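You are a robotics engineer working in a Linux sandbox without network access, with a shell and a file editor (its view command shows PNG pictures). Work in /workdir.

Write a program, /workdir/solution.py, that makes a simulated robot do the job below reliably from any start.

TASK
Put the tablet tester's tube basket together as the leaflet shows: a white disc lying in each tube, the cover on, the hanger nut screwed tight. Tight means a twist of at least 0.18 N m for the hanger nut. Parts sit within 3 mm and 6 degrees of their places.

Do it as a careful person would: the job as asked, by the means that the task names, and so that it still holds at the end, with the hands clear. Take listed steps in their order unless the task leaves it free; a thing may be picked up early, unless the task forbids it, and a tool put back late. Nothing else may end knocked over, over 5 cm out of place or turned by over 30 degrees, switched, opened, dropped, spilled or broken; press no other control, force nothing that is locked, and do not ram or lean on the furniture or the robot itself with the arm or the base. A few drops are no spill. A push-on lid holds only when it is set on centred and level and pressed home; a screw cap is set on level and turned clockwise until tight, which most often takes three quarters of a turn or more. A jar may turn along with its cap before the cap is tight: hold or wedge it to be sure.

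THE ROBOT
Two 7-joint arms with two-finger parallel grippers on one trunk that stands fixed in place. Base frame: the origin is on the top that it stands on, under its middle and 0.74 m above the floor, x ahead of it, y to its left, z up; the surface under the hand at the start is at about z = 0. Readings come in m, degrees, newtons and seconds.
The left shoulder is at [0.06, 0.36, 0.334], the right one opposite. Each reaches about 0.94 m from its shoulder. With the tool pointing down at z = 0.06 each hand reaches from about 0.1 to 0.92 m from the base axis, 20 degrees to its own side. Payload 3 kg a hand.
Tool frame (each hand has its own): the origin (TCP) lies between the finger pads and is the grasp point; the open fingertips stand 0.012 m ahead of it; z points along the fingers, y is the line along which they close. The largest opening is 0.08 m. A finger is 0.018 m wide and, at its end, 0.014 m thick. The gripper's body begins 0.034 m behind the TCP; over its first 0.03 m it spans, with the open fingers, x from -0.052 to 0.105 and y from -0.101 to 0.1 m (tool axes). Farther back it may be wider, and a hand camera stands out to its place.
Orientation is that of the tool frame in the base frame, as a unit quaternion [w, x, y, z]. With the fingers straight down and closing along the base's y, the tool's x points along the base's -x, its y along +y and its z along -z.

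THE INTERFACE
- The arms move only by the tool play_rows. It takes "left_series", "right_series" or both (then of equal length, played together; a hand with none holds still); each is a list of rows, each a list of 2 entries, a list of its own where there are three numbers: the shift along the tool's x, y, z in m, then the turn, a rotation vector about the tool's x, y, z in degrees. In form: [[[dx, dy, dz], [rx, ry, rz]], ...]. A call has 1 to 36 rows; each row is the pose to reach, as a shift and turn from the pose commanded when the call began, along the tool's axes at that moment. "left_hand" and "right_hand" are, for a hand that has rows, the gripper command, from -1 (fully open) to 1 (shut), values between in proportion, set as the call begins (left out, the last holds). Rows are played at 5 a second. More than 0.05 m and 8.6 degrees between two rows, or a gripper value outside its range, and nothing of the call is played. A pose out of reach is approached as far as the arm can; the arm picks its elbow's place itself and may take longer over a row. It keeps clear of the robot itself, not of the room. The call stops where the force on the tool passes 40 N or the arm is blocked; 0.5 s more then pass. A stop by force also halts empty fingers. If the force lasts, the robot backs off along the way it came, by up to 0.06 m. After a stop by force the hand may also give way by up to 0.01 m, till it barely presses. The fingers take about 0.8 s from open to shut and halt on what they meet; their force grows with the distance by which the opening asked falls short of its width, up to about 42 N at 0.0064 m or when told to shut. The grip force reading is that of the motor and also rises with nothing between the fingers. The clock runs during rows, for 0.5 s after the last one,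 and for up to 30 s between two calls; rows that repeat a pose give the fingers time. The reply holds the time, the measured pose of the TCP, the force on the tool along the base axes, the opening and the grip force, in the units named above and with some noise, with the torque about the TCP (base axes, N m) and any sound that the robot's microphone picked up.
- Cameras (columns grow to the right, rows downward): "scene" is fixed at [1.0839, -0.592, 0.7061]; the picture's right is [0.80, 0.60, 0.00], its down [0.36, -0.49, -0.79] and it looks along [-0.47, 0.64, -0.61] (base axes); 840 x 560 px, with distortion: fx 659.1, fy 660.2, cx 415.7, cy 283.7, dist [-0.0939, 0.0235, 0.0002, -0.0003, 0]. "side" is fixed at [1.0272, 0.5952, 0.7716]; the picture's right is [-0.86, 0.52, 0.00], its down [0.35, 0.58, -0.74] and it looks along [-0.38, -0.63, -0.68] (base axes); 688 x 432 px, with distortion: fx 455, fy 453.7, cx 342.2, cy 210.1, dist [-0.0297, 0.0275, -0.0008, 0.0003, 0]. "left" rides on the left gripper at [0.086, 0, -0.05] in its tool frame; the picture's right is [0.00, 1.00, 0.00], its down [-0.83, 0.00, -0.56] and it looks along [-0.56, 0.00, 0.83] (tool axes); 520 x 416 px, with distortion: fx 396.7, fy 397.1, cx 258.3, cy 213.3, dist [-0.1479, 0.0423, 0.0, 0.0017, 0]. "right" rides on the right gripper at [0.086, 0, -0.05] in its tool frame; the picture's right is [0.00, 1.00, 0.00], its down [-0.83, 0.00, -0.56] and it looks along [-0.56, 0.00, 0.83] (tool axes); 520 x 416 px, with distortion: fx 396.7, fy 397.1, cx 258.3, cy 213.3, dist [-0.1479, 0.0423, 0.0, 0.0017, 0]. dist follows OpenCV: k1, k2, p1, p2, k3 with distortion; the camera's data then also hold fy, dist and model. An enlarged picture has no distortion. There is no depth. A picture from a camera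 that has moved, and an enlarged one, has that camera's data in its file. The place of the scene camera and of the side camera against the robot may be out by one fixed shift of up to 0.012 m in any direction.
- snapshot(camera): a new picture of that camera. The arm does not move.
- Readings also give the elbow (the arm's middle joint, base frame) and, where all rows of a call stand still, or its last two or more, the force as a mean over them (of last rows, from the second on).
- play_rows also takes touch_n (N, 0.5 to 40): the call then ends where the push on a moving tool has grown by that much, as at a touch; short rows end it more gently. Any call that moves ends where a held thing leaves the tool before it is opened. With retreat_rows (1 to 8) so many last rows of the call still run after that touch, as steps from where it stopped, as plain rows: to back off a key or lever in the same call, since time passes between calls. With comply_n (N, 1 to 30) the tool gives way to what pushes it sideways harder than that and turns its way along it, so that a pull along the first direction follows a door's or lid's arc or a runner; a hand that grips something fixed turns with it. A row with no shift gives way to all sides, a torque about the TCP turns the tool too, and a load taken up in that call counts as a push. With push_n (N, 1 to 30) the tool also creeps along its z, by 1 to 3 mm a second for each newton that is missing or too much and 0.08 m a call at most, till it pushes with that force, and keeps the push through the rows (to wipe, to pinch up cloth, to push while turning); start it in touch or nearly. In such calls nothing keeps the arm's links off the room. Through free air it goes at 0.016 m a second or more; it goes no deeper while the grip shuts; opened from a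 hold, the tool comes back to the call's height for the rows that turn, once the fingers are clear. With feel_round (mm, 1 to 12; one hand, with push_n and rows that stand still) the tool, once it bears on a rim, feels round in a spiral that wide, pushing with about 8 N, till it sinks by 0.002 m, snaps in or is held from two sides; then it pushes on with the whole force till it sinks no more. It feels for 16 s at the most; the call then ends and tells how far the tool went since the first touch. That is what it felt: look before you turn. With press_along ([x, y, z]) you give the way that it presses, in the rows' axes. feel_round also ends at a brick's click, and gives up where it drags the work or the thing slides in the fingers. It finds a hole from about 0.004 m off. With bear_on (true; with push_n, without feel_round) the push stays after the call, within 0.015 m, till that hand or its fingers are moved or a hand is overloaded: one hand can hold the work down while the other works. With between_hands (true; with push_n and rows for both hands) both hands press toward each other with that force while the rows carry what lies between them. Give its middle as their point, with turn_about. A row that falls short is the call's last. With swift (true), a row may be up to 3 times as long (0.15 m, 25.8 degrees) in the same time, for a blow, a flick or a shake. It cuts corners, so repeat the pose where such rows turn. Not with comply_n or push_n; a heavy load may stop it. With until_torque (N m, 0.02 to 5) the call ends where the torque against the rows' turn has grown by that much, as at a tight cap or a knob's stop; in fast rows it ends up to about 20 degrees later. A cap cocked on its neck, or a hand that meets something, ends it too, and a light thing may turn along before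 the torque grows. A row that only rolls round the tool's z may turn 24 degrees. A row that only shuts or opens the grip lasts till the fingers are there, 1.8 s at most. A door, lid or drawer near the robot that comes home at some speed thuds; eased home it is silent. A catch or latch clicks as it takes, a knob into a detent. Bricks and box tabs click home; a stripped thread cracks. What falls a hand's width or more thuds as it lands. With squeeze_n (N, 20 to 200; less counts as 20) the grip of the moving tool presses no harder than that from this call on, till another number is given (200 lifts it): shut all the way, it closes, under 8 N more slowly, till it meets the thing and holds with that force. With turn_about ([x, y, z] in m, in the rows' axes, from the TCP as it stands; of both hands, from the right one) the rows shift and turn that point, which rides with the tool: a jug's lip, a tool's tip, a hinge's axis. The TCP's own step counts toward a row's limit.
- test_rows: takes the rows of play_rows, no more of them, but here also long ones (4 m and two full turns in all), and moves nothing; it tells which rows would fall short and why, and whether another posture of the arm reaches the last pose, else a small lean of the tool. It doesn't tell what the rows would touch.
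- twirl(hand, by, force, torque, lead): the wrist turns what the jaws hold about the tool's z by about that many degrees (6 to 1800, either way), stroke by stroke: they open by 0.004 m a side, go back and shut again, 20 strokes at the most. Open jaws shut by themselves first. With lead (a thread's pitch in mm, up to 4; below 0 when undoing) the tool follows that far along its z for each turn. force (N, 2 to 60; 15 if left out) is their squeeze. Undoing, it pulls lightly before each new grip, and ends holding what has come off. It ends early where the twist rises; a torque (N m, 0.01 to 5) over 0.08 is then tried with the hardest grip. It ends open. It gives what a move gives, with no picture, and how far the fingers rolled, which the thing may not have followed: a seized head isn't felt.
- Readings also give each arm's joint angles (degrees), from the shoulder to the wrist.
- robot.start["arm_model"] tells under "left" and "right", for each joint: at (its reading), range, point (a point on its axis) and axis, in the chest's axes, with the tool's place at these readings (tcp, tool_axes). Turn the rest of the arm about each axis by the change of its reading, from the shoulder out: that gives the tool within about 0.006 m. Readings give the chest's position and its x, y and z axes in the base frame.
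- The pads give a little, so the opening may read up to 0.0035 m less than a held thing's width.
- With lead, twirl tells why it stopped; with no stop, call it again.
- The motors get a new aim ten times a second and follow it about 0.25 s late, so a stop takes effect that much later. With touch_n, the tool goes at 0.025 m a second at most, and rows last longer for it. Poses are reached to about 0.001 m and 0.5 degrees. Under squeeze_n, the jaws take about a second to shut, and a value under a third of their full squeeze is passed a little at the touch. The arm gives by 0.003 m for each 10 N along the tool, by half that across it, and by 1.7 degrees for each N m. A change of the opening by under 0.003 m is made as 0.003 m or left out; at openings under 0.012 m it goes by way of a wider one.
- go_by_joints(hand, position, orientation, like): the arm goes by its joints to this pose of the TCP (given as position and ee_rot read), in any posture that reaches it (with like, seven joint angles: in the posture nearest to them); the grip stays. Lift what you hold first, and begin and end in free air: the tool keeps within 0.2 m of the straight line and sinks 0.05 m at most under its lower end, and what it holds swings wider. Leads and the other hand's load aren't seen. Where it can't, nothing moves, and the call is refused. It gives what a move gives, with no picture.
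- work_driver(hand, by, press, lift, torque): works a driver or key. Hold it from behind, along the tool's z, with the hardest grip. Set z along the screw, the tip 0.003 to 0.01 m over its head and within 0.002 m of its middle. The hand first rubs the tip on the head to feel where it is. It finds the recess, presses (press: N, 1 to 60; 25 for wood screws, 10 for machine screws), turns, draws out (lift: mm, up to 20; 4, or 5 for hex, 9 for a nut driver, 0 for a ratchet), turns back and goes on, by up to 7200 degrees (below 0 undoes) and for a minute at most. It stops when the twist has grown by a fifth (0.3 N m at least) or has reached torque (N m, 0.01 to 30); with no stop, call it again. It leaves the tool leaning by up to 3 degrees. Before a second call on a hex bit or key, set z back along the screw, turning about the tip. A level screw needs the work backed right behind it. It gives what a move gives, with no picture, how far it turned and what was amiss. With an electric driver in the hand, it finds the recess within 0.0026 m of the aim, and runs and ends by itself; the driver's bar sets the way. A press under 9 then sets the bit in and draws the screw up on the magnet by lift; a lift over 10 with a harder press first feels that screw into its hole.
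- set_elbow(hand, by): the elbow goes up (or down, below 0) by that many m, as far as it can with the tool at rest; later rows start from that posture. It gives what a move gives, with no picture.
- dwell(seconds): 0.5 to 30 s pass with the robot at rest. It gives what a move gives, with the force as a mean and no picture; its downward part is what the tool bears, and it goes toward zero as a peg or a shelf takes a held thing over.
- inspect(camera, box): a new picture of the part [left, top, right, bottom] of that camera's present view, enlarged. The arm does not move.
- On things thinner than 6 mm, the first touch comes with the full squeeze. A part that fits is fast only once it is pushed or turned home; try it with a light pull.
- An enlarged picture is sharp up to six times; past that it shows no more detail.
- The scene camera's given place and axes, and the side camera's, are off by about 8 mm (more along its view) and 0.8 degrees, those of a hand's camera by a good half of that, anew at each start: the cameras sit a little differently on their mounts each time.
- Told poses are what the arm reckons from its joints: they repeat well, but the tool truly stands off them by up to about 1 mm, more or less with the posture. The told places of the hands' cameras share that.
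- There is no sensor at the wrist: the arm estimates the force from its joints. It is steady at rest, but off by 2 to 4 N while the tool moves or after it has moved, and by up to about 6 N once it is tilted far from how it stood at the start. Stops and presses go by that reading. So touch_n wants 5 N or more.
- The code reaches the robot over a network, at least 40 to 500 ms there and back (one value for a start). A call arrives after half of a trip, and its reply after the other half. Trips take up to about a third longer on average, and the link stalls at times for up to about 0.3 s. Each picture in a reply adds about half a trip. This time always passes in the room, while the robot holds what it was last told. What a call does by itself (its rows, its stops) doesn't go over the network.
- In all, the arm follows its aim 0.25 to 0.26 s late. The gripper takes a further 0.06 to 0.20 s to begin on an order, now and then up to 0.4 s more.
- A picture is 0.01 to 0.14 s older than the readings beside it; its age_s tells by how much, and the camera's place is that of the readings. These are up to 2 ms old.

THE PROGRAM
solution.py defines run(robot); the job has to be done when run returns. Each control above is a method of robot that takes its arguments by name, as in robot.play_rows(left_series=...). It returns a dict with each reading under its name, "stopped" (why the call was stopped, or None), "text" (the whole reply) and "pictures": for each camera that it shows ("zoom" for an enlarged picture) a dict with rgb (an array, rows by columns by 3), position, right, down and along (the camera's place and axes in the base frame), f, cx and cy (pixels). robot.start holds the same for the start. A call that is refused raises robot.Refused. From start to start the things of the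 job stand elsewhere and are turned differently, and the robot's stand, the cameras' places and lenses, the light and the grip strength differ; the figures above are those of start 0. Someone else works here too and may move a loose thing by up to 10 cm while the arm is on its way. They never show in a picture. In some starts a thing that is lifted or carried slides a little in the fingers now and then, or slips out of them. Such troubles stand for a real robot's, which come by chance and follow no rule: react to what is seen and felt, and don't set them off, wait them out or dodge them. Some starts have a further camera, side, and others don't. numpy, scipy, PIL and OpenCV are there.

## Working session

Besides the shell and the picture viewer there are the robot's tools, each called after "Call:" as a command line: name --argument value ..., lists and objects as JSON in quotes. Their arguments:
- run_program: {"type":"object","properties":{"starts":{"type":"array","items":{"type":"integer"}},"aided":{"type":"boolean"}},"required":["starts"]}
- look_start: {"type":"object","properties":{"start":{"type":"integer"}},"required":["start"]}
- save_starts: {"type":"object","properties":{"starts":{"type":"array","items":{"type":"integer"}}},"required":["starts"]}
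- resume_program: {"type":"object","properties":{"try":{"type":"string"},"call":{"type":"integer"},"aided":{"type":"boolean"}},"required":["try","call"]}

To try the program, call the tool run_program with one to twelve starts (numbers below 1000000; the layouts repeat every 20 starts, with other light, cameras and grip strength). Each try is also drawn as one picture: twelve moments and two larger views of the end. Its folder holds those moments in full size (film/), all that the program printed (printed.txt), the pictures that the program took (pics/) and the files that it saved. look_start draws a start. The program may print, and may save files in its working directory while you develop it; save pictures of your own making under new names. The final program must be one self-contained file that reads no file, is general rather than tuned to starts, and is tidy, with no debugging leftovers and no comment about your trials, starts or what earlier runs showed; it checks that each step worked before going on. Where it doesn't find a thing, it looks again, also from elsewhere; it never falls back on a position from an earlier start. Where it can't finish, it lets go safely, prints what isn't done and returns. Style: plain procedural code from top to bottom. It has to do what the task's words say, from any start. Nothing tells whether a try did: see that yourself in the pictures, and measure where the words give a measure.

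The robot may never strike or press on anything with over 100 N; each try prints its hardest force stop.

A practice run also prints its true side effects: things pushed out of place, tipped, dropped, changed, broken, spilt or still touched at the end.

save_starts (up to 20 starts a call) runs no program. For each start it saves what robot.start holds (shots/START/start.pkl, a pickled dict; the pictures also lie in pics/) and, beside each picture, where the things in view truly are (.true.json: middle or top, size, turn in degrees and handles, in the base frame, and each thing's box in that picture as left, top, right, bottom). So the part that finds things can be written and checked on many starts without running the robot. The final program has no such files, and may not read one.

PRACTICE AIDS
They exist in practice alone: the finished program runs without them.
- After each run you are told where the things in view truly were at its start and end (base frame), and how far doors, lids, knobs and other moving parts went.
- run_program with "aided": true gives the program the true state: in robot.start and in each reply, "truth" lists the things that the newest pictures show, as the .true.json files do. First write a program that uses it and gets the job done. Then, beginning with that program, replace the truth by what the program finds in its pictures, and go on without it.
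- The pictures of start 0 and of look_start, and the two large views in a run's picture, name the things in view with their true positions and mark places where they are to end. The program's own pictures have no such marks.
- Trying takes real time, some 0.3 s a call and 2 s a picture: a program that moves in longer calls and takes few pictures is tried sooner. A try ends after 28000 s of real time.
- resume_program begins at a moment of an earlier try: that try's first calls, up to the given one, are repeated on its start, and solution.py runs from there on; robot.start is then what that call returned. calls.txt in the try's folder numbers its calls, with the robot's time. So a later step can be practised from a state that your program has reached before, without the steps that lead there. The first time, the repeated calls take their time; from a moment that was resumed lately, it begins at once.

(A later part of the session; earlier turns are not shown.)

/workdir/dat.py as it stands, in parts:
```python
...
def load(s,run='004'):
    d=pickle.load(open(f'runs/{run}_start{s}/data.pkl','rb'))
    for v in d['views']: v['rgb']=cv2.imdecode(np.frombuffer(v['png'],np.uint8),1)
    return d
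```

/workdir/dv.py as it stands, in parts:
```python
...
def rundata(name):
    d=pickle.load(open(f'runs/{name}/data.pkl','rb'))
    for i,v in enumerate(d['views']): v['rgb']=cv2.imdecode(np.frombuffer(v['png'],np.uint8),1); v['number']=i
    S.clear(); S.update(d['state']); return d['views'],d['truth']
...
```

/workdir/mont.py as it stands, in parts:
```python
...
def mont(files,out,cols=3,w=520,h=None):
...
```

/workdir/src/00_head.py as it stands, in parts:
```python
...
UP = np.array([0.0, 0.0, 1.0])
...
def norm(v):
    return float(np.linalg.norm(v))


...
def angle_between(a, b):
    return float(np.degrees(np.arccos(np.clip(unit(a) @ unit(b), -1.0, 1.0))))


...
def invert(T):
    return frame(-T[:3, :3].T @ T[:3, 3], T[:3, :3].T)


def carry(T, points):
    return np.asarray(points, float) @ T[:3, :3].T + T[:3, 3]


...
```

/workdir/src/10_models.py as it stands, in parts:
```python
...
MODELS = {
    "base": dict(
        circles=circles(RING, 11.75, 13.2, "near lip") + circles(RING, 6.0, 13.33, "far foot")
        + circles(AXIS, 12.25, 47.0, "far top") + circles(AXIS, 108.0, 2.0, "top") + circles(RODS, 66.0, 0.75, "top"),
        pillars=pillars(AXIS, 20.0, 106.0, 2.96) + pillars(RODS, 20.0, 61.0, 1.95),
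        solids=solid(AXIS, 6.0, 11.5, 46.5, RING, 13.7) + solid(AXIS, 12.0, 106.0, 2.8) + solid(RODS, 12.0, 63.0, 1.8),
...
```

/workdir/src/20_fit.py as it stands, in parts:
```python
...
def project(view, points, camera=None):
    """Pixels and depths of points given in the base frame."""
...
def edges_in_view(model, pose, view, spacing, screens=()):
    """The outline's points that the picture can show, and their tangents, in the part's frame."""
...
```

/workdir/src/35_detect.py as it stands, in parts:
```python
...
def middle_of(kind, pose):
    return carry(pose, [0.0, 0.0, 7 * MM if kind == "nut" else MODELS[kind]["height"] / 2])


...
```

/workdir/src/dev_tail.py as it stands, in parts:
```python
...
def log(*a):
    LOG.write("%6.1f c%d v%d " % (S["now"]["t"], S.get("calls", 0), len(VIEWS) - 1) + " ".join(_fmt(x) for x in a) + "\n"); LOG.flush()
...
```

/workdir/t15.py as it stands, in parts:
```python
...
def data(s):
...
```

```bash
cd /workdir; cat lg.sh; for s in 46 50; do echo == $s; n=$(grep -n TROUBLE runs/025_start$s/log.txt | head -$([ $s = 46 ] && echo 2 || echo 1) | tail -1 | cut -d: -f1); sed -n "$((n-42)),${n}p" runs/025_start$s/log.txt | grep -vE " found | pegs|find basket" | cut -c1-210 | tail -24; done
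```

```text
#!/bin/bash
# lg.sh RUN pattern
grep -E "$2" runs/$1/log.txt | cut -c8-${3:-150}
== 46
 678.1 c332 v110 seat 0.86 change [-0.09 0.01 -0.00 -0.00 -0.00 0.00]
 678.1 c332 v110 aim disc 0 82.00 miss [-0.66 0.34 0.19 0.07 -0.12 0.16] yaw -43.98
 681.3 c334 v110 enter disc 0 rise 78.00 short 1.59 [-1.50 -0.70 2.50]
 686.8 c338 v111 basket 0.71 change [0.02 0.42 0.07 -0.00 0.03 0.06]
 686.8 c338 v111 holes 0 [0.01 0.42 0.42 0.37]
 689.8 c340 v111    reply play_rows stopped in row 5 (left hand): the force on the tool changed by as much as was asked; the commanded pose now lies on the row's line, as far along as the tool got
 692.2 c340 v111 stopped left stopped in row 5 (left hand): the force on the tool changed by as much as was asked; the commanded pose now lies on the row's line [-0.90 1.10 1.90]
 693.9 c341 v111 gripped 19.10 24.00 in hand [3.96 0.02 25.37] [-0.06 -0.00 -1.00]
 695.3 c343 v112 slid? disc 0.26 0.64 [-8.01 0.13 -1.54 0.05 -14.99 0.01]
 695.3 c343 v112 held disc 0.64 change [-8.01 0.13 -1.54 0.05 -14.99 0.01]
 695.3 c343 v112 basket 0.65 change [0.29 -0.30 0.03 -0.02 -0.07 -0.02]
 695.3 c343 v112 seat 0.84 change [-0.08 0.07 -0.01 0.00 -0.00 -0.00]
 695.3 c343 v112 aim disc 0 82.00 miss [5.87 -5.45 3.58 -10.32 -10.65 -0.29] yaw -43.95
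 699.5 c345 v113 slid? disc 0.67 0.74 [-1.45 -0.06 1.83 -0.18 2.91 -0.06]
 699.5 c345 v113 held disc 0.67 change [0.05 -0.02 0.01 0.01 0.23 0.00]
 699.5 c345 v113 basket 0.70 change [-0.40 -0.07 0.14 -0.03 -0.04 0.00]
 699.5 c345 v113 seat 0.88 change [-0.05 0.06 -0.00 -0.00 -0.00 -0.00]
 699.5 c345 v113 aim disc 0 82.00 miss [0.41 -0.10 -0.16 0.26 -0.14 0.05] yaw -43.95
 704.4 c347 v113 enter disc 0 rise 70.00 short 1.23 [-1.90 0.80 4.10]
 709.7 c351 v114 basket 0.73 change [0.29 0.09 -0.33 -0.01 -0.04 0.03]
 709.7 c351 v114 holes 0 [0.11 0.08 0.06 0.06]
 713.3 c353 v115 basket 0.70 change [-0.44 -0.05 0.04 -0.02 -0.04 -0.03]
 713.3 c353 v115 holes 0 [0.11 0.07 0.07 0.06]
 713.3 c353 v115 TROUBLE the disc is not in the basket
== 50
 532.3 c278 v93 held disc 0.78 change [0.08 -0.00 -0.03 -0.02 -0.03 0.00]
 532.3 c278 v93 basket 0.61 change [0.18 0.16 0.25 -0.01 0.01 -0.03]
 532.3 c278 v93 seat 0.87 change [-0.02 0.06 -0.00 -0.00 -0.00 0.00]
 532.3 c278 v93 aim disc 1 82.00 miss [0.46 0.35 0.37 -0.04 -0.17 -0.26] yaw -87.72
 535.3 c280 v93 enter disc 1 rise 77.50 short 0.78 [-0.60 -0.10 2.40]
 541.0 c284 v94 basket 0.67 change [-0.47 -0.72 -0.67 -0.05 -0.02 -0.08]
 541.0 c284 v94 holes 1 [0.02 0.39 0.34 0.27]
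 547.9 c287 v94 gripped 19.50 27.20 in hand [3.23 -0.01 24.27] [-0.05 0.00 -1.00]
 549.2 c289 v95 slid? disc 0.16 0.52 [-7.86 -0.28 -1.17 0.01 -16.26 0.00]
 549.2 c289 v95 held disc 0.52 change [-7.86 -0.28 -1.17 0.01 -16.26 0.00]
 549.2 c289 v95 basket 0.58 change [0.40 0.52 0.57 -0.02 -0.00 0.10]
 549.2 c289 v95 seat 0.92 change [-0.23 0.18 -0.01 -0.00 -0.00 0.00]
 549.2 c289 v95 aim disc 1 82.00 miss [0.67 -8.81 1.18 -16.39 -0.64 0.01] yaw -87.68
 553.2 c291 v96 slid? disc 0.56 0.57 [2.83 -0.44 3.84 0.05 -0.60 0.02]
 553.2 c291 v96 held disc 0.56 change [-0.01 -0.07 0.02 0.00 0.07 0.00]
 553.2 c291 v96 basket 0.63 change [-0.01 0.09 -0.06 -0.02 0.03 -0.06]
 553.2 c291 v96 seat 0.88 change [-0.30 0.05 -0.00 -0.00 -0.00 0.00]
 553.2 c291 v96 aim disc 1 82.00 miss [0.22 0.20 -0.41 0.36 0.05 0.24] yaw -87.75
 557.6 c293 v96 enter disc 1 rise 70.00 short 0.29 [0.10 -0.90 0.90]
 563.2 c297 v97 basket 0.67 change [-0.51 -0.65 -0.44 -0.06 -0.03 -0.03]
 563.2 c297 v97 holes 1 [0.01 0.01 0.00 0.00]
 565.5 c299 v98 basket 0.65 change [0.32 -0.11 -0.26 -0.05 -0.04 -0.01]
 565.5 c299 v98 holes 1 [0.01 0.01 0.00 0.01]
 565.5 c299 v98 TROUBLE the disc is not in the basket
```

```bash
cd /workdir && cat dv.py | head -50; for s in 40 41 42 43 44 46 47 48 49 50 51 52; do echo "== $s"; grep -E "enter disc|holes" runs/025_start$s/log.txt | cut -d' ' -f3- | sed 's/^ *//' | awk '{ if ($0 ~ /enter/) { match($0,/rise [0-9.]+ short [-0-9.]+/); printf " | %s", substr($0,RSTART+5,RLENGTH-5) } else { match($0,/\[.*\]/); printf " %s", substr($0,RSTART,RLENGTH) } } END {print ""}' | sed 's/short //g; s/0\.\([0-9][0-9]\)/.\1/g'; done
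```

```text
"""dev helpers: D=rundata('006_start25') -> views with rgb, state loaded into S"""
from vis import *
import sys
globals().update(lib())
G['log']=lambda *a: None
def rundata(name):
    d=pickle.load(open(f'runs/{name}/data.pkl','rb'))
    for i,v in enumerate(d['views']): v['rgb']=cv2.imdecode(np.frombuffer(v['png'],np.uint8),1); v['number']=i
    S.clear(); S.update(d['state']); return d['views'],d['truth']
def model_of(f): return MODELS[f['model']] if isinstance(f['model'],str) else f['model']
def shown(v,scale=1,last=True):
    im=cv2.resize(v['rgb'][...,::-1].copy(),None,fx=scale,fy=scale,interpolation=cv2.INTER_CUBIC); best={}
    for f in v['fits']:
        k=f['model'] if isinstance(f['model'],str) else 'basket'
        if k not in best or last or f['support']>best[k]['support']: best[k]=f
    for (k,f),c in zip(best.items(),((0,0,255),(0,255,0),(255,0,255),(0,255,255))):
        p,t=edges_in_view(model_of(f),f['pose'],v,0.002,f['screens'])
        for u in project(v,carry(f['pose'],p))[0]: cv2.circle(im,tuple(int(round(a)) for a in (u+0.5)*scale-0.5),1,c,-1)
    cv2.putText(im,'v%d '%v['number']+' '.join('%s %.2f'%(k,f['support']) for k,f in best.items()),(3,14),0,0.5,(0,255,255),1)
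    return im
if __name__=='__main__':
    V,T=rundata(sys.argv[1]); ids=[int(a) for a in sys.argv[2:] if a.lstrip('-').isdigit()]
    raw='raw' in sys.argv
    mont([V[i]['rgb'][...,::-1].copy() if raw else shown(V[i],last='best' not in sys.argv) for i in ids],'v/a.png',min(len(ids),3 if len(ids)!=4 else 2) if 'small' not in sys.argv else 4,520 if 'small' not in sys.argv else 340)
== 40
 | 75.00 .69 [.45 .03 .03 .03] | 75.00 .36 [.51 .07 .06 .06] | 75.00 .57 [.51 .00 .01 .01] | 74.00 .78 [.56 -.00 .03 .07] | 75.00 -.19 [.48 .12 .12 .11] | 75.00 .65 [.52 .09 .08 .08]
== 41
 | 77.00 .92 [.02 .38 .28 .19] | 7.00 .35 [.01 .39 .29 .26] [.51 .01 .01 .03] | 75.00 .25 [.46 .06 .05 .04] | 75.00 -.21 [.51 .02 .02 .02] | 74.50 -.23 [.48 .02 .02 .06] | 78.00 1.62 [.01 .04 .05 .06] [.02 .04 .05 .06] [.02 .02 .03 .04] [.02 .03 .04 .04] [.05 .05 .05 .05] [.05 .05 .05 .05] | 77.50 2.18 | 78.00 1.81 | 78.00 1.56 [.02 .03 .04 .04] [.01 .03 .04 .04] [.01 .03 .04 .03] [.01 .04 .05 .05] [.05 .04 .05 .05] [.05 .05 .05 .06] [.01 .04 .04 .04] [.01 .04 .05 .04] [.05 .05 .05 .06] [.05 .05 .05 .05]
== 42
 | 75.50 .12 [.44 .01 .02 .04] | 75.00 .23 [.48 .02 .02 .02] | 76.00 -.20 [.48 .02 .02 .03] | 75.00 -.24 [.51 .01 .00 .00] | 74.50 -.65 [.51 .00 .00 .01] | 75.50 -.27 [.46 .00 .01 .01]
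== 43
 | 75.00 .76 [.54 -.00 -.00 -.01] | 74.00 1.21 [.46 .01 .01 .02] | 74.50 1.10 [.51 .00 .00 .01] | 75.50 .63 [.48 -.00 .01 .00] | 74.50 1.08 [.56 .02 .02 .01] [.05 .05 .05 .05] [.05 .06 .05 .05] | 75.50 1.16 [.52 -.00 .00 .00]
== 44
 | 75.50 -.13 [.47 .01 .02 .02] | 71.50 .50 [.49 .04 .03 .03] | 75.00 .29 [.53 .09 .10 .10] | 74.50 .54 [.51 .01 .02 .06] | 74.50 -.28 [.52 .00 .00 .00] | 75.50 .41 [.48 .00 .00 .00]
== 46
 | 78.00 1.59 [.01 .42 .42 .37] | 7.00 1.23 [.11 .08 .06 .06] [.11 .07 .07 .06] [.11 .09 .07 .07] [.10 .07 .07 .06] [.05 .06 .05 .06] [.06 .06 .06 .06] [.05 .04 .04 .04] [.05 .05 .05 .05] [.04 .04 .04 .04] [.05 .05 .05 .04] [.05 .04 .04 .04] [.06 .06 .06 .06] [.05 .06 .07 .07] [.04 .05 .05 .05] | 75.00 .40 [.06 .10 .09 .09] [.07 .09 .09 .10] [.07 .10 .10 .09] [.08 .10 .10 .10] [.06 .06 .06 .06] [.05 .06 .06 .06] [.06 .05 .05 .05] [.04 .04 .04 .04] [.04 .05 .05 .05] [.05 .05 .05 .05] [.05 .05 .04 .05] [.05 .05 .06 .05] [.05 .05 .05 .05] [.05 .06 .06 .06] | 74.50 .59 [.11 .12 .11 .09] [.18 .11 .12 .11] [.16 .13 .12 .11] [.13 .12 .13 .10] [.05 .05 .05 .05] [.05 .04 .04 .04] [.05 .05 .05 .05] [.05 .04 .04 .04] [.05 .04 .04 .04] [.05 .04 .04 .04] [.05 .05 .05 .05] [.04 .05 .05 .05] [.05 .06 .06 .06] [.05 .05 .05 .05] | 75.50 .57 [.18 .21 .12 .08] [.18 .16 .13 .08] [.18 .17 .12 .04] [.06 .05 .05 .05] [.05 .04 .04 .04] [.06 .05 .05 .05] [.05 .05 .05 .04] [.04 .04 .04 .04] [.05 .05 .05 .05] [.04 .05 .05 .05] [.05 .06 .05 .05] [.04 .05 .05 .05] [.05 .05 .05 .05] | 75.00 -.21 [.10 .30 .28 .17]
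== 47
 | 74.50 .22 [.42 .03 .04 .05] | 76.00 -.28 [.42 .03 .03 .02] | 75.50 -.23 [.46 .02 .03 .05] | 75.50 .20 [.44 .01 .04 .05] | 76.50 3.12 | 76.50 3.06 | 76.50 3.23 | 76.50 3.04 | 75.50 3.77 | 75.50 3.25 | 75.50 3.30 | 73.50 .44 [.49 .07 .07 .07] | 75.50 .33 [.45 .00 .02 .05]
== 48
 | 75.50 .16 [.56 .01 .01 .01] | 78.00 1.59 [.02 .10 .08 .05] [.01 .09 .06 .05] [.02 .08 .04 .03] [.01 .07 .04 .02] [.04 .05 .05 .04] [.04 .05 .05 .05] [.05 .05 .05 .05] [.04 .05 .05 .05] [.04 .05 .04 .04] [.05 .05 .05 .05] [.04 .04 .03 .03] [.05 .05 .05 .05] | 75.50 -.21 [.61 .03 .03 .04] | 75.50 .52 [.55 .01 .02 .01] | 75.00 -.06 [.53 -.01 -.00 .00] | 74.50 -.04 [.53 -.00 .02 .05] [.04 .04 .04 .04] [.04 .05 .05 .05] [.04 .05 .05 .05] [.04 .04 .04 .05] [.05 .05 .05 .04] [.04 .05 .04 .04] [.04 .05 .04 .04] [.04 .05 .04 .04] [.04 .05 .05 .05] [.04 .04 .04 .04]
== 49
 | 75.00 .73 [.51 .02 .02 .03] | 75.00 .24 [.47 .01 .01 .01] | 75.50 .16 [.46 .02 .01 .01] | 74.50 -.54 [.50 -.01 -.00 .02] | 75.00 .27 [.53 -.01 -.00 -.01] | 74.50 -.21 [.55 .03 .02 .02]
== 50
 | 75.00 .08 [.48 .01 .01 .02] | 77.50 .78 [.02 .39 .34 .27] | 7.00 .29 [.01 .01 .00 .00] [.01 .01 .00 .01] [.01 .01 .01 .00] [.01 .01 .00 .00] [.04 .04 .03 .03] [.04 .04 .04 .04] [.04 .04 .04 .04] [.04 .04 .04 .04] [.04 .04 .04 .04] [.04 .04 .04 .04] [.04 .05 .05 .04] [.04 .04 .04 .04] | 75.00 .10 [.15 .09 .09 .09] [.12 .09 .09 .09] [.11 .07 .08 .09] [.15 .07 .07 .08] [.04 .04 .04 .04] [.04 .04 .03 .03] [.04 .05 .05 .05] [.04 .04 .04 .04] [.04 .04 .04 .03] [.04 .04 .04 .04] [.04 .05 .04 .04] [.04 .05 .05 .04] | 76.00 .14 [.17 .10 .08 .08] [.15 .09 .10 .09] [.14 .10 .11 .11] [.14 .09 .10 .09] [.05 .05 .05 .05] [.04 .04 .04 .04] [.04 .04 .04 .04] [.04 .04 .04 .04] [.04 .04 .04 .04] [.04 .05 .05 .05] [.04 .05 .05 .05] [.04 .05 .05 .05] | 75.00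 -.46 [.15 .15 .11 .05] [.18 .17 .09 .04] [.18 .16 .11 .06] [.18 .16 .09 .04] [.04 .04 .04 .03] [.05 .05 .04 .04] [.04 .04 .04 .04] [.04 .04 .04 .04] [.04 .04 .04 .04] [.04 .04 .04 .04] [.04 .05 .05 .04] [.04 .04 .04 .04] | 75.00 -.16 [.07 .32 .20 .15] [.09 .28 .24 .19] [.04 .04 .04 .04] [.04 .04 .04 .04] [.04 .04 .04 .04] [.05 .05 .05 .05] [.04 .04 .04 .04] [.04 .03 .03 .03] [.04 .04 .04 .04] [.04 .04 .04 .04]
== 51
 | 74.50 .21 [.56 .01 .01 .03] | 75.00 -.65 [.51 .02 .02 .04] | 75.00 -.29 [.47 .03 .03 .03] | 75.50 -.53 [.56 .01 .01 .00] | 74.00 .22 [.48 -.00 -.00 -.00] | 74.50 .44 [.49 .01 .04 .05]
== 52
 | 75.50 -.10 [.50 .03 .03 .04] | 74.50 .27 [.48 .03 .03 .02] | 74.50 .11 [.58 .01 .02 .02] | 75.00 -.00 [.46 .00 .01 .00] | 74.50 .34 [.53 .00 .00 -.00] | 75.00 .30 [.48 .00 .00 .02]
```

```bash
cd /workdir && for s in 41 46 48 50; do echo == $s; grep -nE "enter disc . rise 7[78]" runs/025_start$s/log.txt | cut -d: -f1 | head -2 | while read n; do sed -n "$((n-22)),${n}p" runs/025_start$s/log.txt | grep -E "measure|take|gripped|held|slid|enter" | cut -c8-170; echo; done; done
```

```text
== 41
c319 v106 slid? disc 0.71 0.75 [-2.41 0.22 1.50 0.24 -0.62 0.01]
c319 v106 held disc 0.71 change [-0.05 -0.02 0.03 0.03 0.08 0.00]
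c322 v107 slid? disc 0.56 0.64 [-2.56 0.44 1.53 0.20 0.02 0.00]
c322 v107 held disc 0.64 change [-2.56 0.44 1.53 0.20 0.02 0.00]
c324 v108 slid? disc 0.64 0.74 [1.53 0.51 -1.07 0.13 2.58 -0.01]
c324 v108 held disc 0.74 change [1.53 0.51 -1.07 0.13 2.58 -0.01]
c326 v109 slid? disc 0.70 0.72 [-0.35 -0.04 0.19 0.08 -0.64 -0.01]
c326 v109 held disc 0.70 change [0.03 -0.01 -0.05 0.02 -0.27 -0.00]
c328 v109 enter disc 0 rise 77.00 short 0.92 [0.80 -0.90 3.50]

c469 v158 enter disc 3 rise 74.50 short -0.23 [0.00 -1.10 1.10]
c477 v161 measure left disc 0.99 [544.16 222.26 8.55] tilt 0.00 moved [0.35 0.27 0.13] true-est [-0.16 -0.26 0.70] true tilt 0
c479 v162 take left disc 0.99 shift [-0.20 0.03 -0.04] angles [-30.00 -0.00 0.00] open 34.70
c481 v162 gripped 19.40 21.90 in hand [-0.21 0.01 15.59] [0.00 -0.00 -1.00]
c484 v163 slid? disc 0.75 0.84 [3.57 -0.32 -2.44 -0.05 3.96 0.01]
c484 v163 held disc 0.84 change [3.57 -0.32 -2.44 -0.05 3.96 0.01]
c486 v164 held disc 0.76 change [0.02 -0.07 -0.02 -0.00 0.01 0.00]
c489 v165 held disc 0.81 change [-0.02 0.03 -0.06 0.00 -0.12 -0.00]
c491 v165 enter disc 4 rise 78.00 short 1.62 [0.90 0.40 4.40]

== 46
c329 v109 slid? disc 0.74 0.80 [-2.89 -0.06 1.85 -0.16 -4.01 0.00]
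c329 v109 held disc 0.74 change [0.05 0.06 0.06 0.01 0.03 -0.00]
c332 v110 held disc 0.78 change [0.05 0.02 0.02 -0.02 -0.11 0.00]
c334 v110 enter disc 0 rise 78.00 short 1.59 [-1.50 -0.70 2.50]

== 48
c297 v94 enter disc 0 rise 75.50 short 0.16 [0.20 0.00 -0.30]
c305 v97 measure left disc 0.99 [512.48 266.47 8.81] tilt 0.00 moved [0.65 0.64 0.02] true-est [-0.48 0.53 0.44] true tilt 0
c307 v98 take left disc 0.99 shift [0.21 0.07 0.02] angles [-15.00 0.00 0.00] open 34.70
c309 v98 gripped 19.40 21.40 in hand [0.34 -0.02 15.76] [0.00 0.00 -1.00]
c312 v99 slid? disc 0.56 0.81 [3.26 -0.20 -2.90 -0.22 2.94 0.01]
c312 v99 held disc 0.81 change [3.26 -0.20 -2.90 -0.22 2.94 0.01]
c314 v100 slid? disc 0.75 0.80 [-2.03 0.09 1.37 -0.19 -1.27 0.01]
c314 v100 held disc 0.75 change [0.04 0.02 -0.05 -0.04 -0.22 0.00]
c317 v101 held disc 0.88 change [-0.05 -0.11 -0.04 -0.04 -0.10 0.00]
c319 v101 enter disc 1 rise 78.00 short 1.59 [0.80 1.10 4.10]

== 50
c258 v86 enter disc 0 rise 75.00 short 0.08 [0.30 -0.90 1.50]
c266 v89 measure left disc 0.99 [590.93 339.91 8.38] tilt 0.00 moved [-0.84 0.87 -0.44] true-est [1.07 0.09 0.87] true tilt 0
c268 v90 take left disc 0.99 shift [-0.18 0.17 0.07] angles [-90.00 0.00 0.00] open 34.70
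c270 v90 gripped 19.30 26.50 in hand [-0.42 -0.01 16.15] [0.00 0.00 -1.00]
c273 v91 held disc 0.81 change [-0.01 -0.26 -0.38 -0.08 -0.69 -0.00]
c276 v92 slid? disc 0.74 0.84 [3.77 -0.45 -2.85 -0.09 2.98 0.01]
c276 v92 held disc 0.84 change [3.77 -0.45 -2.85 -0.09 2.98 0.01]
c278 v93 held disc 0.78 change [0.08 -0.00 -0.03 -0.02 -0.03 0.00]
c280 v93 enter disc 1 rise 77.50 short 0.78 [-0.60 -0.10 2.40]
```

```bash
cd /workdir && cat > v/t.py <<'E'
from dv import *
ims=[]
for run,ids in (('025_start48',(99,100)),('025_start50',(91,92)),('025_start41',(163,)),('025_start46',(109,))):
    V,T=rundata(run)
    for i in ids:
        v=V[i]; f=[f for f in v['fits'] if f['model']=='disc'][0]
        sc=3
        im=cv2.resize(v['rgb'][...,::-1].copy(),None,fx=sc,fy=sc,interpolation=cv2.INTER_CUBIC)
        p,t=edges_in_view(MODELS['disc'],f['start'],v,0.002,[])
        U=(project(v,carry(f['start'],p))[0]+.5)*sc-.5
        for u in U: cv2.circle(im,tuple(int(round(a)) for a in u),1,(0,0,255),-1)
        c=U.mean(0).astype(int); 
        im=im[max(0,c[1]-200):c[1]+200,max(0,c[0]-250):c[0]+250]
        tr=min([t for t in v['truth'] if t['name'].endswith('disc')],key=lambda t:norm(t['centre']-f['start'][:3,3]))
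        print(run,i,v['rgb'].shape,'true-start in tool',((tr['centre']-middle_of('disc',f['start']))@v['tool'][:3,:3]*1e3).round(1),tr['tilt'],f['support'])
        ims.append(cv2.resize(im,(500,400)))
mont(ims,'v/a.png',3,500)
E
PYTHONPATH=. python3 v/t.py; cat src/20_fit.py
```

```text
# ---------------------------------------------------------------- pictures

def axes_of(picture):
    u, _, vt = np.linalg.svd(np.c_[picture["right"], picture["down"], picture["along"]])
    return u @ vt


def make_view(hand, picture):
    """A picture with the told poses of the tool and its camera. The camera's axes are told more finely than the tool's."""
    tool = S["tool"][hand] = frame(S["tool"][hand][:3, 3], axes_of(picture) @ S["mount"][hand][:3, :3].T)
    return dict(hand=hand, rgb=picture["rgb"], tool=tool, told=tool @ S["mount"][hand], opening=opening_of(hand),
                focal=np.array([picture["f"], picture.get("fy", picture["f"])]),
                centre=np.array([picture["cx"], picture["cy"]]), dist=np.array(picture.get("dist", np.zeros(5))))


def camera_of(view):
    return view["told"] @ S["mount error"][view["hand"]]


def project(view, points, camera=None):
    """Pixels and depths of points given in the base frame."""
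    camera = camera_of(view) if camera is None else camera
    local = (points - camera[:3, 3]) @ camera[:3, :3]
    depth = np.maximum(local[..., 2], 1e-3)
    x, y = local[..., 0] / depth, local[..., 1] / depth
    k1, k2, p1, p2, _ = view["dist"]
    r2 = np.minimum(x * x + y * y, 1.5)
    gain = 1 + k1 * r2 + k2 * r2 * r2
    bent = np.stack([x * gain + 2 * p1 * x * y + p2 * (r2 + 2 * x * x),
                     y * gain + p1 * (r2 + 2 * y * y) + 2 * p2 * x * y], axis=-1)
    return bent * view["focal"] + view["centre"], depth


def in_picture(view, pixels, margin=2):
    rows, columns = view["rgb"].shape[:2]
    return ((pixels[..., 0] > margin) & (pixels[..., 0] < columns - 1 - margin)
            & (pixels[..., 1] > margin) & (pixels[..., 1] < rows - 1 - margin))


def sample(image, pixels):
    """The image's values at the pixels, whatever the shape of their array."""
    flat = pixels.reshape(-1, 2).astype(np.float32)
    count = len(flat)
    flat = np.concatenate([flat, np.zeros((-count % 512, 2), np.float32)]).reshape(-1, 512, 2)
    values = cv2.remap(image, flat, None, cv2.INTER_LINEAR, borderMode=cv2.BORDER_REPLICATE)
    return values.reshape((-1,) + image.shape[2:])[:count].reshape(pixels.shape[:-1] + image.shape[2:])


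def colours_of(view):
    """The picture without its colour cast, scaled so that the bare table comes out near 1 in each channel."""
    return view["rgb"].astype(np.float32) / S["white"][view["hand"]].astype(np.float32)


def edge_image(view, blur, brass):
    """Brightness and two colour differences. For brass, whose glints mislead, only how yellow the picture is."""
    if view.get("edge style") != (blur, brass):
        layers = cv2.transform(colours_of(view), np.float32([[0.33, 0.34, 0.33], [1, -1, 0], [-0.5, -0.5, 1]]))
        if brass:
            layers = cv2.merge([np.clip(-layers[..., 2] / (2 * layers[..., 0] + 0.1), -0.05, 0.17)] * 3)
        view["edges"], view["edge style"] = cv2.GaussianBlur(layers, (0, 0), blur), (blur, brass)
    return view["edges"]


def behind_fingers(view, points):
    """Which points the fingers hide, or nearly hide, from the camera."""
    to_tool = invert(view["tool"])
    eye, ends = carry(to_tool, camera_of(view)[:3, 3]), carry(to_tool, points)
    way = ends - eye
    way[np.abs(way) < 1e-9] = 1e-9
    hidden = np.zeros(len(points), bool)
    for side in (-1.0, 1.0):
        sides = np.sort(side * (view["opening"] / 2 + np.array([-1.0, 22.0]) * MM))
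        a = (np.array([-10.5 * MM, sides[0], -40.0 * MM]) - eye) / way
        b = (np.array([10.5 * MM, sides[1], 12.0 * MM]) - eye) / way
        enter, leave = np.minimum(a, b).max(axis=1), np.maximum(a, b).min(axis=1)
        hidden |= (enter < leave) & (enter < 1.01) & (leave > 0)
    return hidden


# ---------------------------------------------------------------- fitting models to edges

def edge_shows(rule, rise, facing):
    """Whether a circular edge shows, from the view's parts along the axis (rise) and the outward radius (facing)."""
    above, below, near, far = rise > 0.08, rise < -0.08, facing > 0.04, facing < -0.04
    return {"top": above, "underside": below, "top rim": above | near, "foot rim": below | near,
            "top outline": (rise > 0) != (facing > 0), "foot outline": (rise < 0) != (facing > 0),
            "far top": above & (facing < 0.04), "near top": above & near, "near foot": above & near,
            "near lip": above & (facing > -0.02), "far foot": above & far}[rule]


def hidden_by(solids, points, eye):
    """Which points lie behind one of the solids, all given in one part's frame."""
    way = eye - points
    way[np.abs(way[:, 2]) < 1e-9, 2] = 1e-9
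    start = 0.7 * MM / np.linalg.norm(way, axis=1)
    hidden = np.zeros(len(points), bool)
    for x, y, z0, z1, r, holes, hole_r in solids:
        a, b = (z0 - points[:, 2]) / way[:, 2], (z1 - points[:, 2]) / way[:, 2]
        enter, leave = np.maximum(np.minimum(a, b), start), np.minimum(np.maximum(a, b), 1.0)
        flat = points[:, :2] - [x, y]
        nearest = -(flat * way[:, :2]).sum(axis=1) / np.maximum((way[:, :2] ** 2).sum(axis=1), 1e-12)
        for t in (enter, leave, np.minimum(np.maximum(nearest, enter), leave)):
            spot = flat + t[:, None] * way[:, :2]
            inside = (enter < leave) & ((spot ** 2).sum(axis=1) < r * r)
            for hole in holes:
                inside &= ((spot - hole[:2]) ** 2).sum(axis=1) > hole_r ** 2
            hidden |= inside
    return hidden


def outline(model, eye, spacing):
    """Points and tangents of the edges that show from the eye, all in the part's frame."""
    points, tangents = [np.zeros((0, 3))], [np.zeros((0, 3))]
    for x, y, z, r, rule in model["circles"]:
        count = int(np.clip(2 * np.pi * r / spacing, 10, 90))
        outward = heading(360.0 * (np.arange(count) + 0.3) / count)
        spots = outward * r + [x, y, z]
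        sight = unit(eye - spots)
        shows = edge_shows(rule, sight[:, 2], (sight * outward).sum(axis=1))
        along = np.cross(UP, outward)
        if rule.endswith("outline"):
            across = unit(np.cross(along, sight))
            bulge = outward + (UP if rule == "top outline" else -UP)
            spots = spots + ROUNDING * across * np.sign((across * bulge).sum(axis=1, keepdims=True))
        points.append(spots[shows])
        tangents.append(along[shows])
    for x, y, z0, z1, r in model["pillars"]:
        distance = np.hypot(eye[0] - x, eye[1] - y)
        if distance < 1.5 * r:
            continue
        count = int(np.clip((z1 - z0) * distance / norm(eye - [x, y, z1]) / spacing, 1, 40))
        heights = z0 + (z1 - z0) * (np.arange(count) + 0.5) / count
        for side in (-1, 1):
            spot = r * heading(bearing(eye - [x, y, 0]) + side * np.degrees(np.arccos(r / distance))) + [x, y, 0]
            points.append(spot + heights[:, None] * UP)
            tangents.append(np.tile(side * UP, (count, 1)))
    points, tangents = np.concatenate(points), np.concatenate(tangents)
    shows = ~hidden_by(model["solids"], points, eye)
    if model.get("brass"):
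        shows &= ~hidden_by(model["solids"], points, 2 * points - eye)
    return points[shows], tangents[shows]


def edges_in_view(model, pose, view, spacing, screens=()):
    """The outline's points that the picture can show, and their tangents, in the part's frame."""
    eye = camera_of(view)[:3, 3]
    points, tangents = outline(model, carry(invert(pose), eye), spacing)
    places = carry(pose, points)
    shows = in_picture(view, project(view, places)[0], 4) & ~behind_fingers(view, places)
    for solids, screen_pose in screens:
        to_screen = invert(screen_pose)
        shows &= ~hidden_by(solids, carry(to_screen, places), carry(to_screen, eye))
    return points[shows], tangents[shows]


def find_edges(view, image, places, tangents, reach):
    """Search across each edge point. Gives the offset of the picture's edge (m, across the line of sight), the
    direction of that offset in the base frame, and the edge's contrast."""
    camera = camera_of(view)
    pixels, depth = project(view, places, camera)
    along = unit(project(view, places + 1e-4 * tangents, camera)[0] - pixels)
    across = np.c_[along[:, 1], -along[:, 0]]
    slope = np.stack([((project(view, places + 1e-4 * axis, camera)[0] - pixels) * across).sum(axis=1) / 1e-4
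                      for axis in np.eye(3)], axis=1)
    scale = np.linalg.norm(slope, axis=1)
    span = max(reach * float(np.median(scale)), 1.5)
    step = max(0.5, span / 12)
    offsets = step * np.arange(-int(span / step) - 2, int(span / step) + 3)
    grid = (pixels[:, None, None] + offsets[None, :, None, None] * across[:, None, None]
            + np.array([-1.5, 0.0, 1.5])[None, None, :, None] * along[:, None, None])
    profile = sample(image, grid).mean(axis=2)
    contrast = np.linalg.norm(profile[:, 2:] - profile[:, :-2], axis=2) / (2 * step)
    offsets = offsets[1:-1]
    peak = (contrast[:, 1:-1] >= contrast[:, :-2]) & (contrast[:, 1:-1] >= contrast[:, 2:])
    merit = peak * np.sqrt(contrast[:, 1:-1]) * np.exp(-0.7 * (offsets[1:-1] / span) ** 2)
    best, rows = merit.argmax(axis=1) + 1, np.arange(len(places))
    a, b, c = contrast[rows, best - 1], contrast[rows, best], contrast[rows, best + 1]
    found = offsets[best] + step * np.clip(0.5 * (a - c) / np.minimum(a - 2 * b + c, -1e-9), -1, 1)
    return found / scale, slope / scale[:, None], b * peak[rows, best - 1]


def edge_rows(model, pose, view, reach, screens=()):
    """One view's say on a pose: the edges' offsets, how each changes with a nudge of the part, their weights, and how
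    far from the model each may lie and still count as borne out."""
    pixel = norm(camera_of(view)[:3, 3] - pose[:3, 3]) / view["focal"][0]
    points, tangents = edges_in_view(model, pose, view, max(1.2 * MM, 3 * pixel), screens)
    if len(points) < 6:
        return np.zeros(0), np.zeros((0, 6)), np.zeros(0), np.zeros(0)
    blur = round(float(np.clip(0.25 * reach / pixel, 0.9, 2.5)) * 2) / 2
    image, places = edge_image(view, blur, model.get("brass", False)), carry(pose, points)
    offset, direction, contrast = find_edges(view, image, places, tangents @ pose[:3, :3].T, reach)
    weight = contrast ** 2 / (contrast ** 2 + (0.012 / blur ** 0.5) ** 2)
    change = np.c_[direction, np.cross(places - pose[:3, 3], direction)]
    return offset, change, weight, np.full(len(offset), 0.75 * max(reach, 0.9 * pixel))


def robust_step(offset, change, weight, leeway, belief, drift):
    """The step that best explains the offsets, with little regard for those that disagree with the rest.
    Also gives the share of the edges that agree with it."""
    step, spread = np.zeros(len(drift)), 0.6 * leeway
    for width in (2.0, 1.0, 0.7, 0.7):
        w = weight / (1 + ((offset - change @ step) / (width * spread)) ** 2) ** 2 / (3 * spread) ** 2
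        step = np.linalg.solve(change.T @ (w[:, None] * change) + belief, change.T @ (w * offset) - belief @ drift)
    return step, float(np.mean(weight * (np.abs(offset - change @ step) < leeway)))


def stiffness(xy=1.0, z=1.0, tilt=1000.0, spin=1000.0):
    """The inverse variances of a pose that is expected to within these metres and degrees."""
    return np.diag(1.0 / np.array([xy, xy, z, np.radians(tilt), np.radians(tilt), np.radians(spin)]) ** 2)


def fit(model, pose, views, reach, prior, screens=(), finest=0.35 * MM):
    """Fit the model's edges to the views, starting from a pose that is right to within reach.
    Gives the pose and the share of its edges that the pictures bear out."""
    start, support = pose, 0.0
    reaches = [reach]
    while reaches[-1] > finest:
        reaches.append(max(finest, reaches[-1] * 0.6))
    for reach in [reach] + reaches + [reaches[-1]]:
        rows = [np.concatenate(part) for part in zip(*(edge_rows(model, pose, view, reach, screens) for view in views))]
        if len(rows[0]) < 8:
            return pose, 0.0
        step, support = robust_step(*rows, prior, difference(pose, start))
        pose = nudged(pose, step)
    return pose, supportTraceback (most recent call last):
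  File "/workdir/v/t.py", line 1, in <module>
    from dv import *
  File "/workdir/dv.py", line 2, in <module>
    from vis import *
  File "/workdir/vis.py", line 1, in <module>
    import pickle,cv2,numpy as np,glob
ModuleNotFoundError: No module named 'cv2'
```

View /workdir/v/a.png

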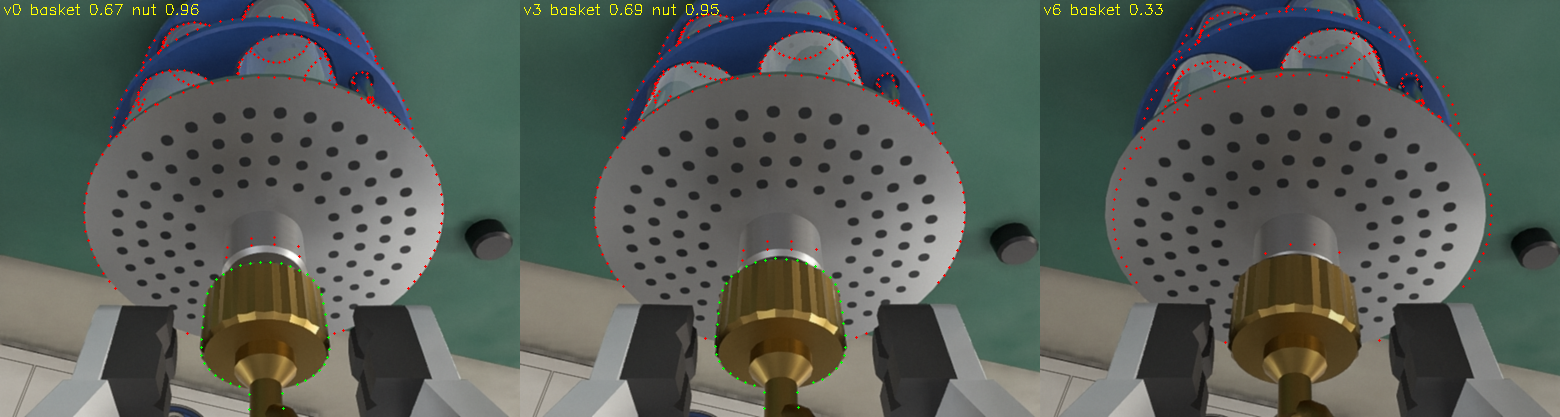

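```bash
cd /workdir && mv v/t.py t.py && python3 t.py
```

```text
025_start48 99 (417, 520, 3) true-start in tool [-0.3 -0.  -0.9] 5 0.5629737377166748
025_start48 100 (417, 520, 3) true-start in tool [-3.1  0.5  2.7] 6 0.7465497851371765
025_start50 91 (417, 520, 3) true-start in tool [ 0.2 -0.2 -1.9] 0 0.8065311908721924
025_start50 92 (417, 520, 3) true-start in tool [ 1.1  0.1 -1.5] 1 0.7447377443313599
025_start41 163 (417, 520, 3) true-start in tool [ 0.6  0.  -0.9] 0 0.7463036179542542
025_start46 109 (417, 520, 3) true-start in tool [-2.9 -0.6  1.4] 4 0.7359585762023926
```

View /workdir/v/a.png

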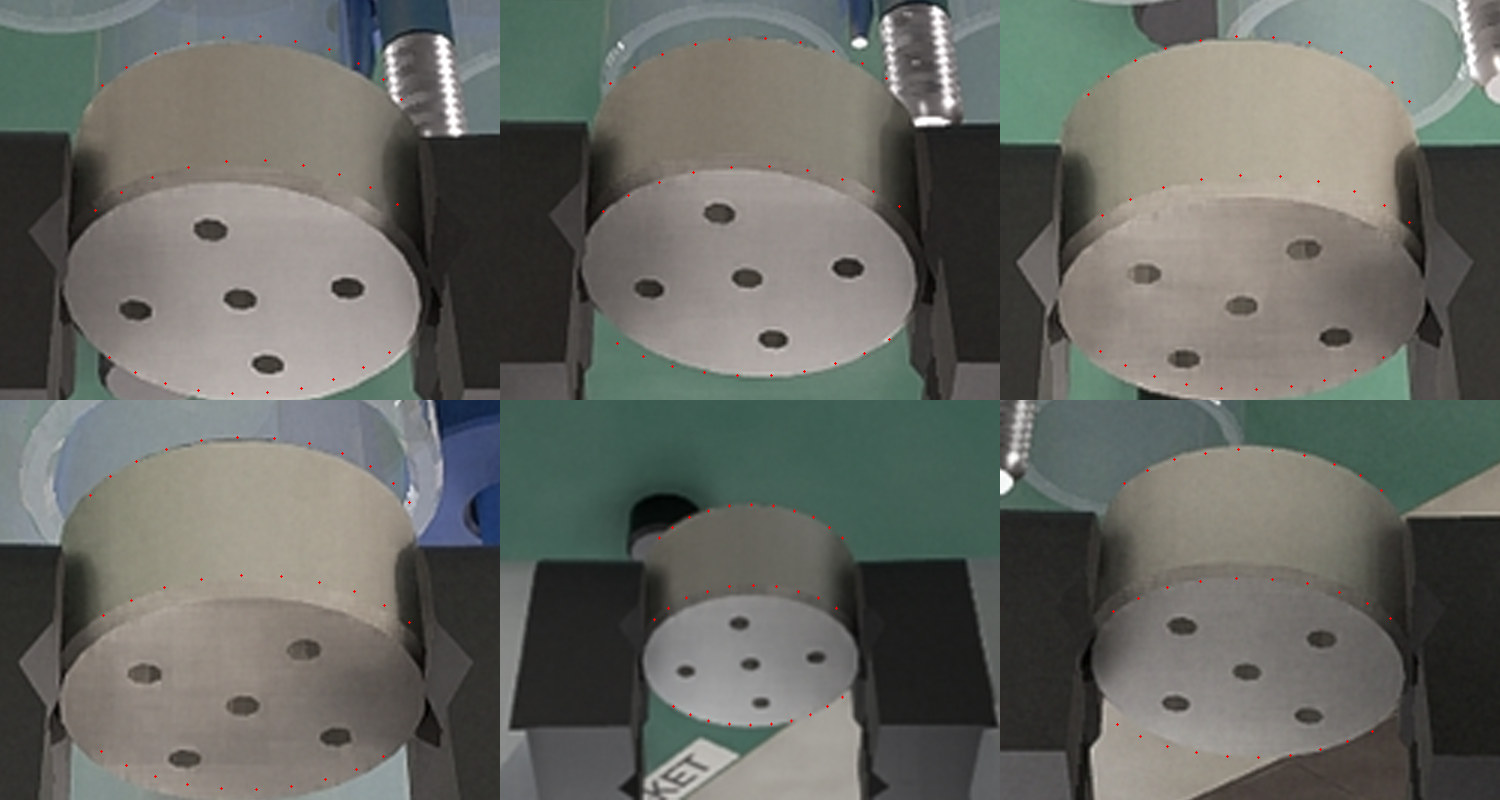

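```bash
cd /workdir && cat > t.py <<'E'
from dv import *
import re
names=dict(plate='guide plate')
for s in (40,41,42,43,44,46,47,48,49,50,51,52):
    run='025_start%d'%s
    d=pickle.load(open(f'runs/{run}/data.pkl','rb')); V=d['views']
    out=[]; base=None; first=None
    for line in open(f'runs/{run}/log.txt'):
        m=re.search(r'v(\d+) gripped .* in hand \[(.*?)\] \[(.*?)\]',line)
        if m: base=(np.array(m[2].split(),float),np.array(m[3].split(),float)); last=None; continue
        m=re.search(r'v(\d+) held (\w+) ',line)
        if m and base is not None:
            v=V[int(m[1])]; k=m[2]
            mid=base[0]+base[1]*MODELS[k]['height']/2*1e3
            T=[t for t in v['truth'] if t['name'].endswith(k)]
            if not T: continue
            loc=[carry(invert(v['tool']),t['centre'])*1e3 for t in T]; i=int(np.argmin([norm(l-mid) for l in loc]))
            e=loc[i]-mid; est=angle_between(v['tool'][:3,:3]@base[1],UP); est=min(est,180-est); tl=min(T[i]['tilt'],180-T[i]['tilt'])
            if (norm(e)>2.0 or abs(tl-est)>2.5) and (last is None or norm(e-last)>1.5):
                out.append('%s v%s [%.1f %.1f %.1f] t%d/%d'%(k[:2],m[1],*e,tl,est)); last=e
    print(s,'; '.join(out))
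E
python3 t.py
```

```text
40 
41 di v105 [0.0 0.1 -1.3] t5/0; di v111 [-0.4 -0.1 -8.4] t28/0; di v201 [0.6 -0.6 -0.9] t3/0
42 
43 tu v61 [-0.7 0.0 -2.2] t0/0; tu v113 [0.0 0.7 -2.0] t1/0; di v121 [-0.8 0.5 -2.1] t0/0; di v134 [-1.1 0.4 -1.9] t0/0; di v174 [0.1 -0.3 -2.3] t1/0
44 tu v64 [0.1 -0.8 -1.9] t0/0; tu v105 [15.7 0.1 13.0] t2/0; tu v110 [0.1 -0.7 -2.2] t0/0; di v122 [-0.5 0.5 3.7] t0/0
46 di v92 [0.5 -0.1 -1.5] t3/0; di v112 [-0.3 -0.4 -7.3] t23/0
47 tu v61 [0.4 -0.1 -2.1] t0/0; di v165 [-0.5 0.1 -0.4] t5/1
48 di v35 [-0.4 0.1 -1.0] t8/0; di v99 [-0.3 -0.0 -0.9] t5/0; di v143 [-0.3 0.6 -0.3] t3/0
49 
50 tu v72 [0.0 0.7 -1.9] t0/0; di v95 [0.5 -0.6 -7.9] t24/0
51 sp v25 [1.8 1.2 -0.1] t1/0; tu v80 [1.5 -0.5 -1.5] t0/0
52 
```

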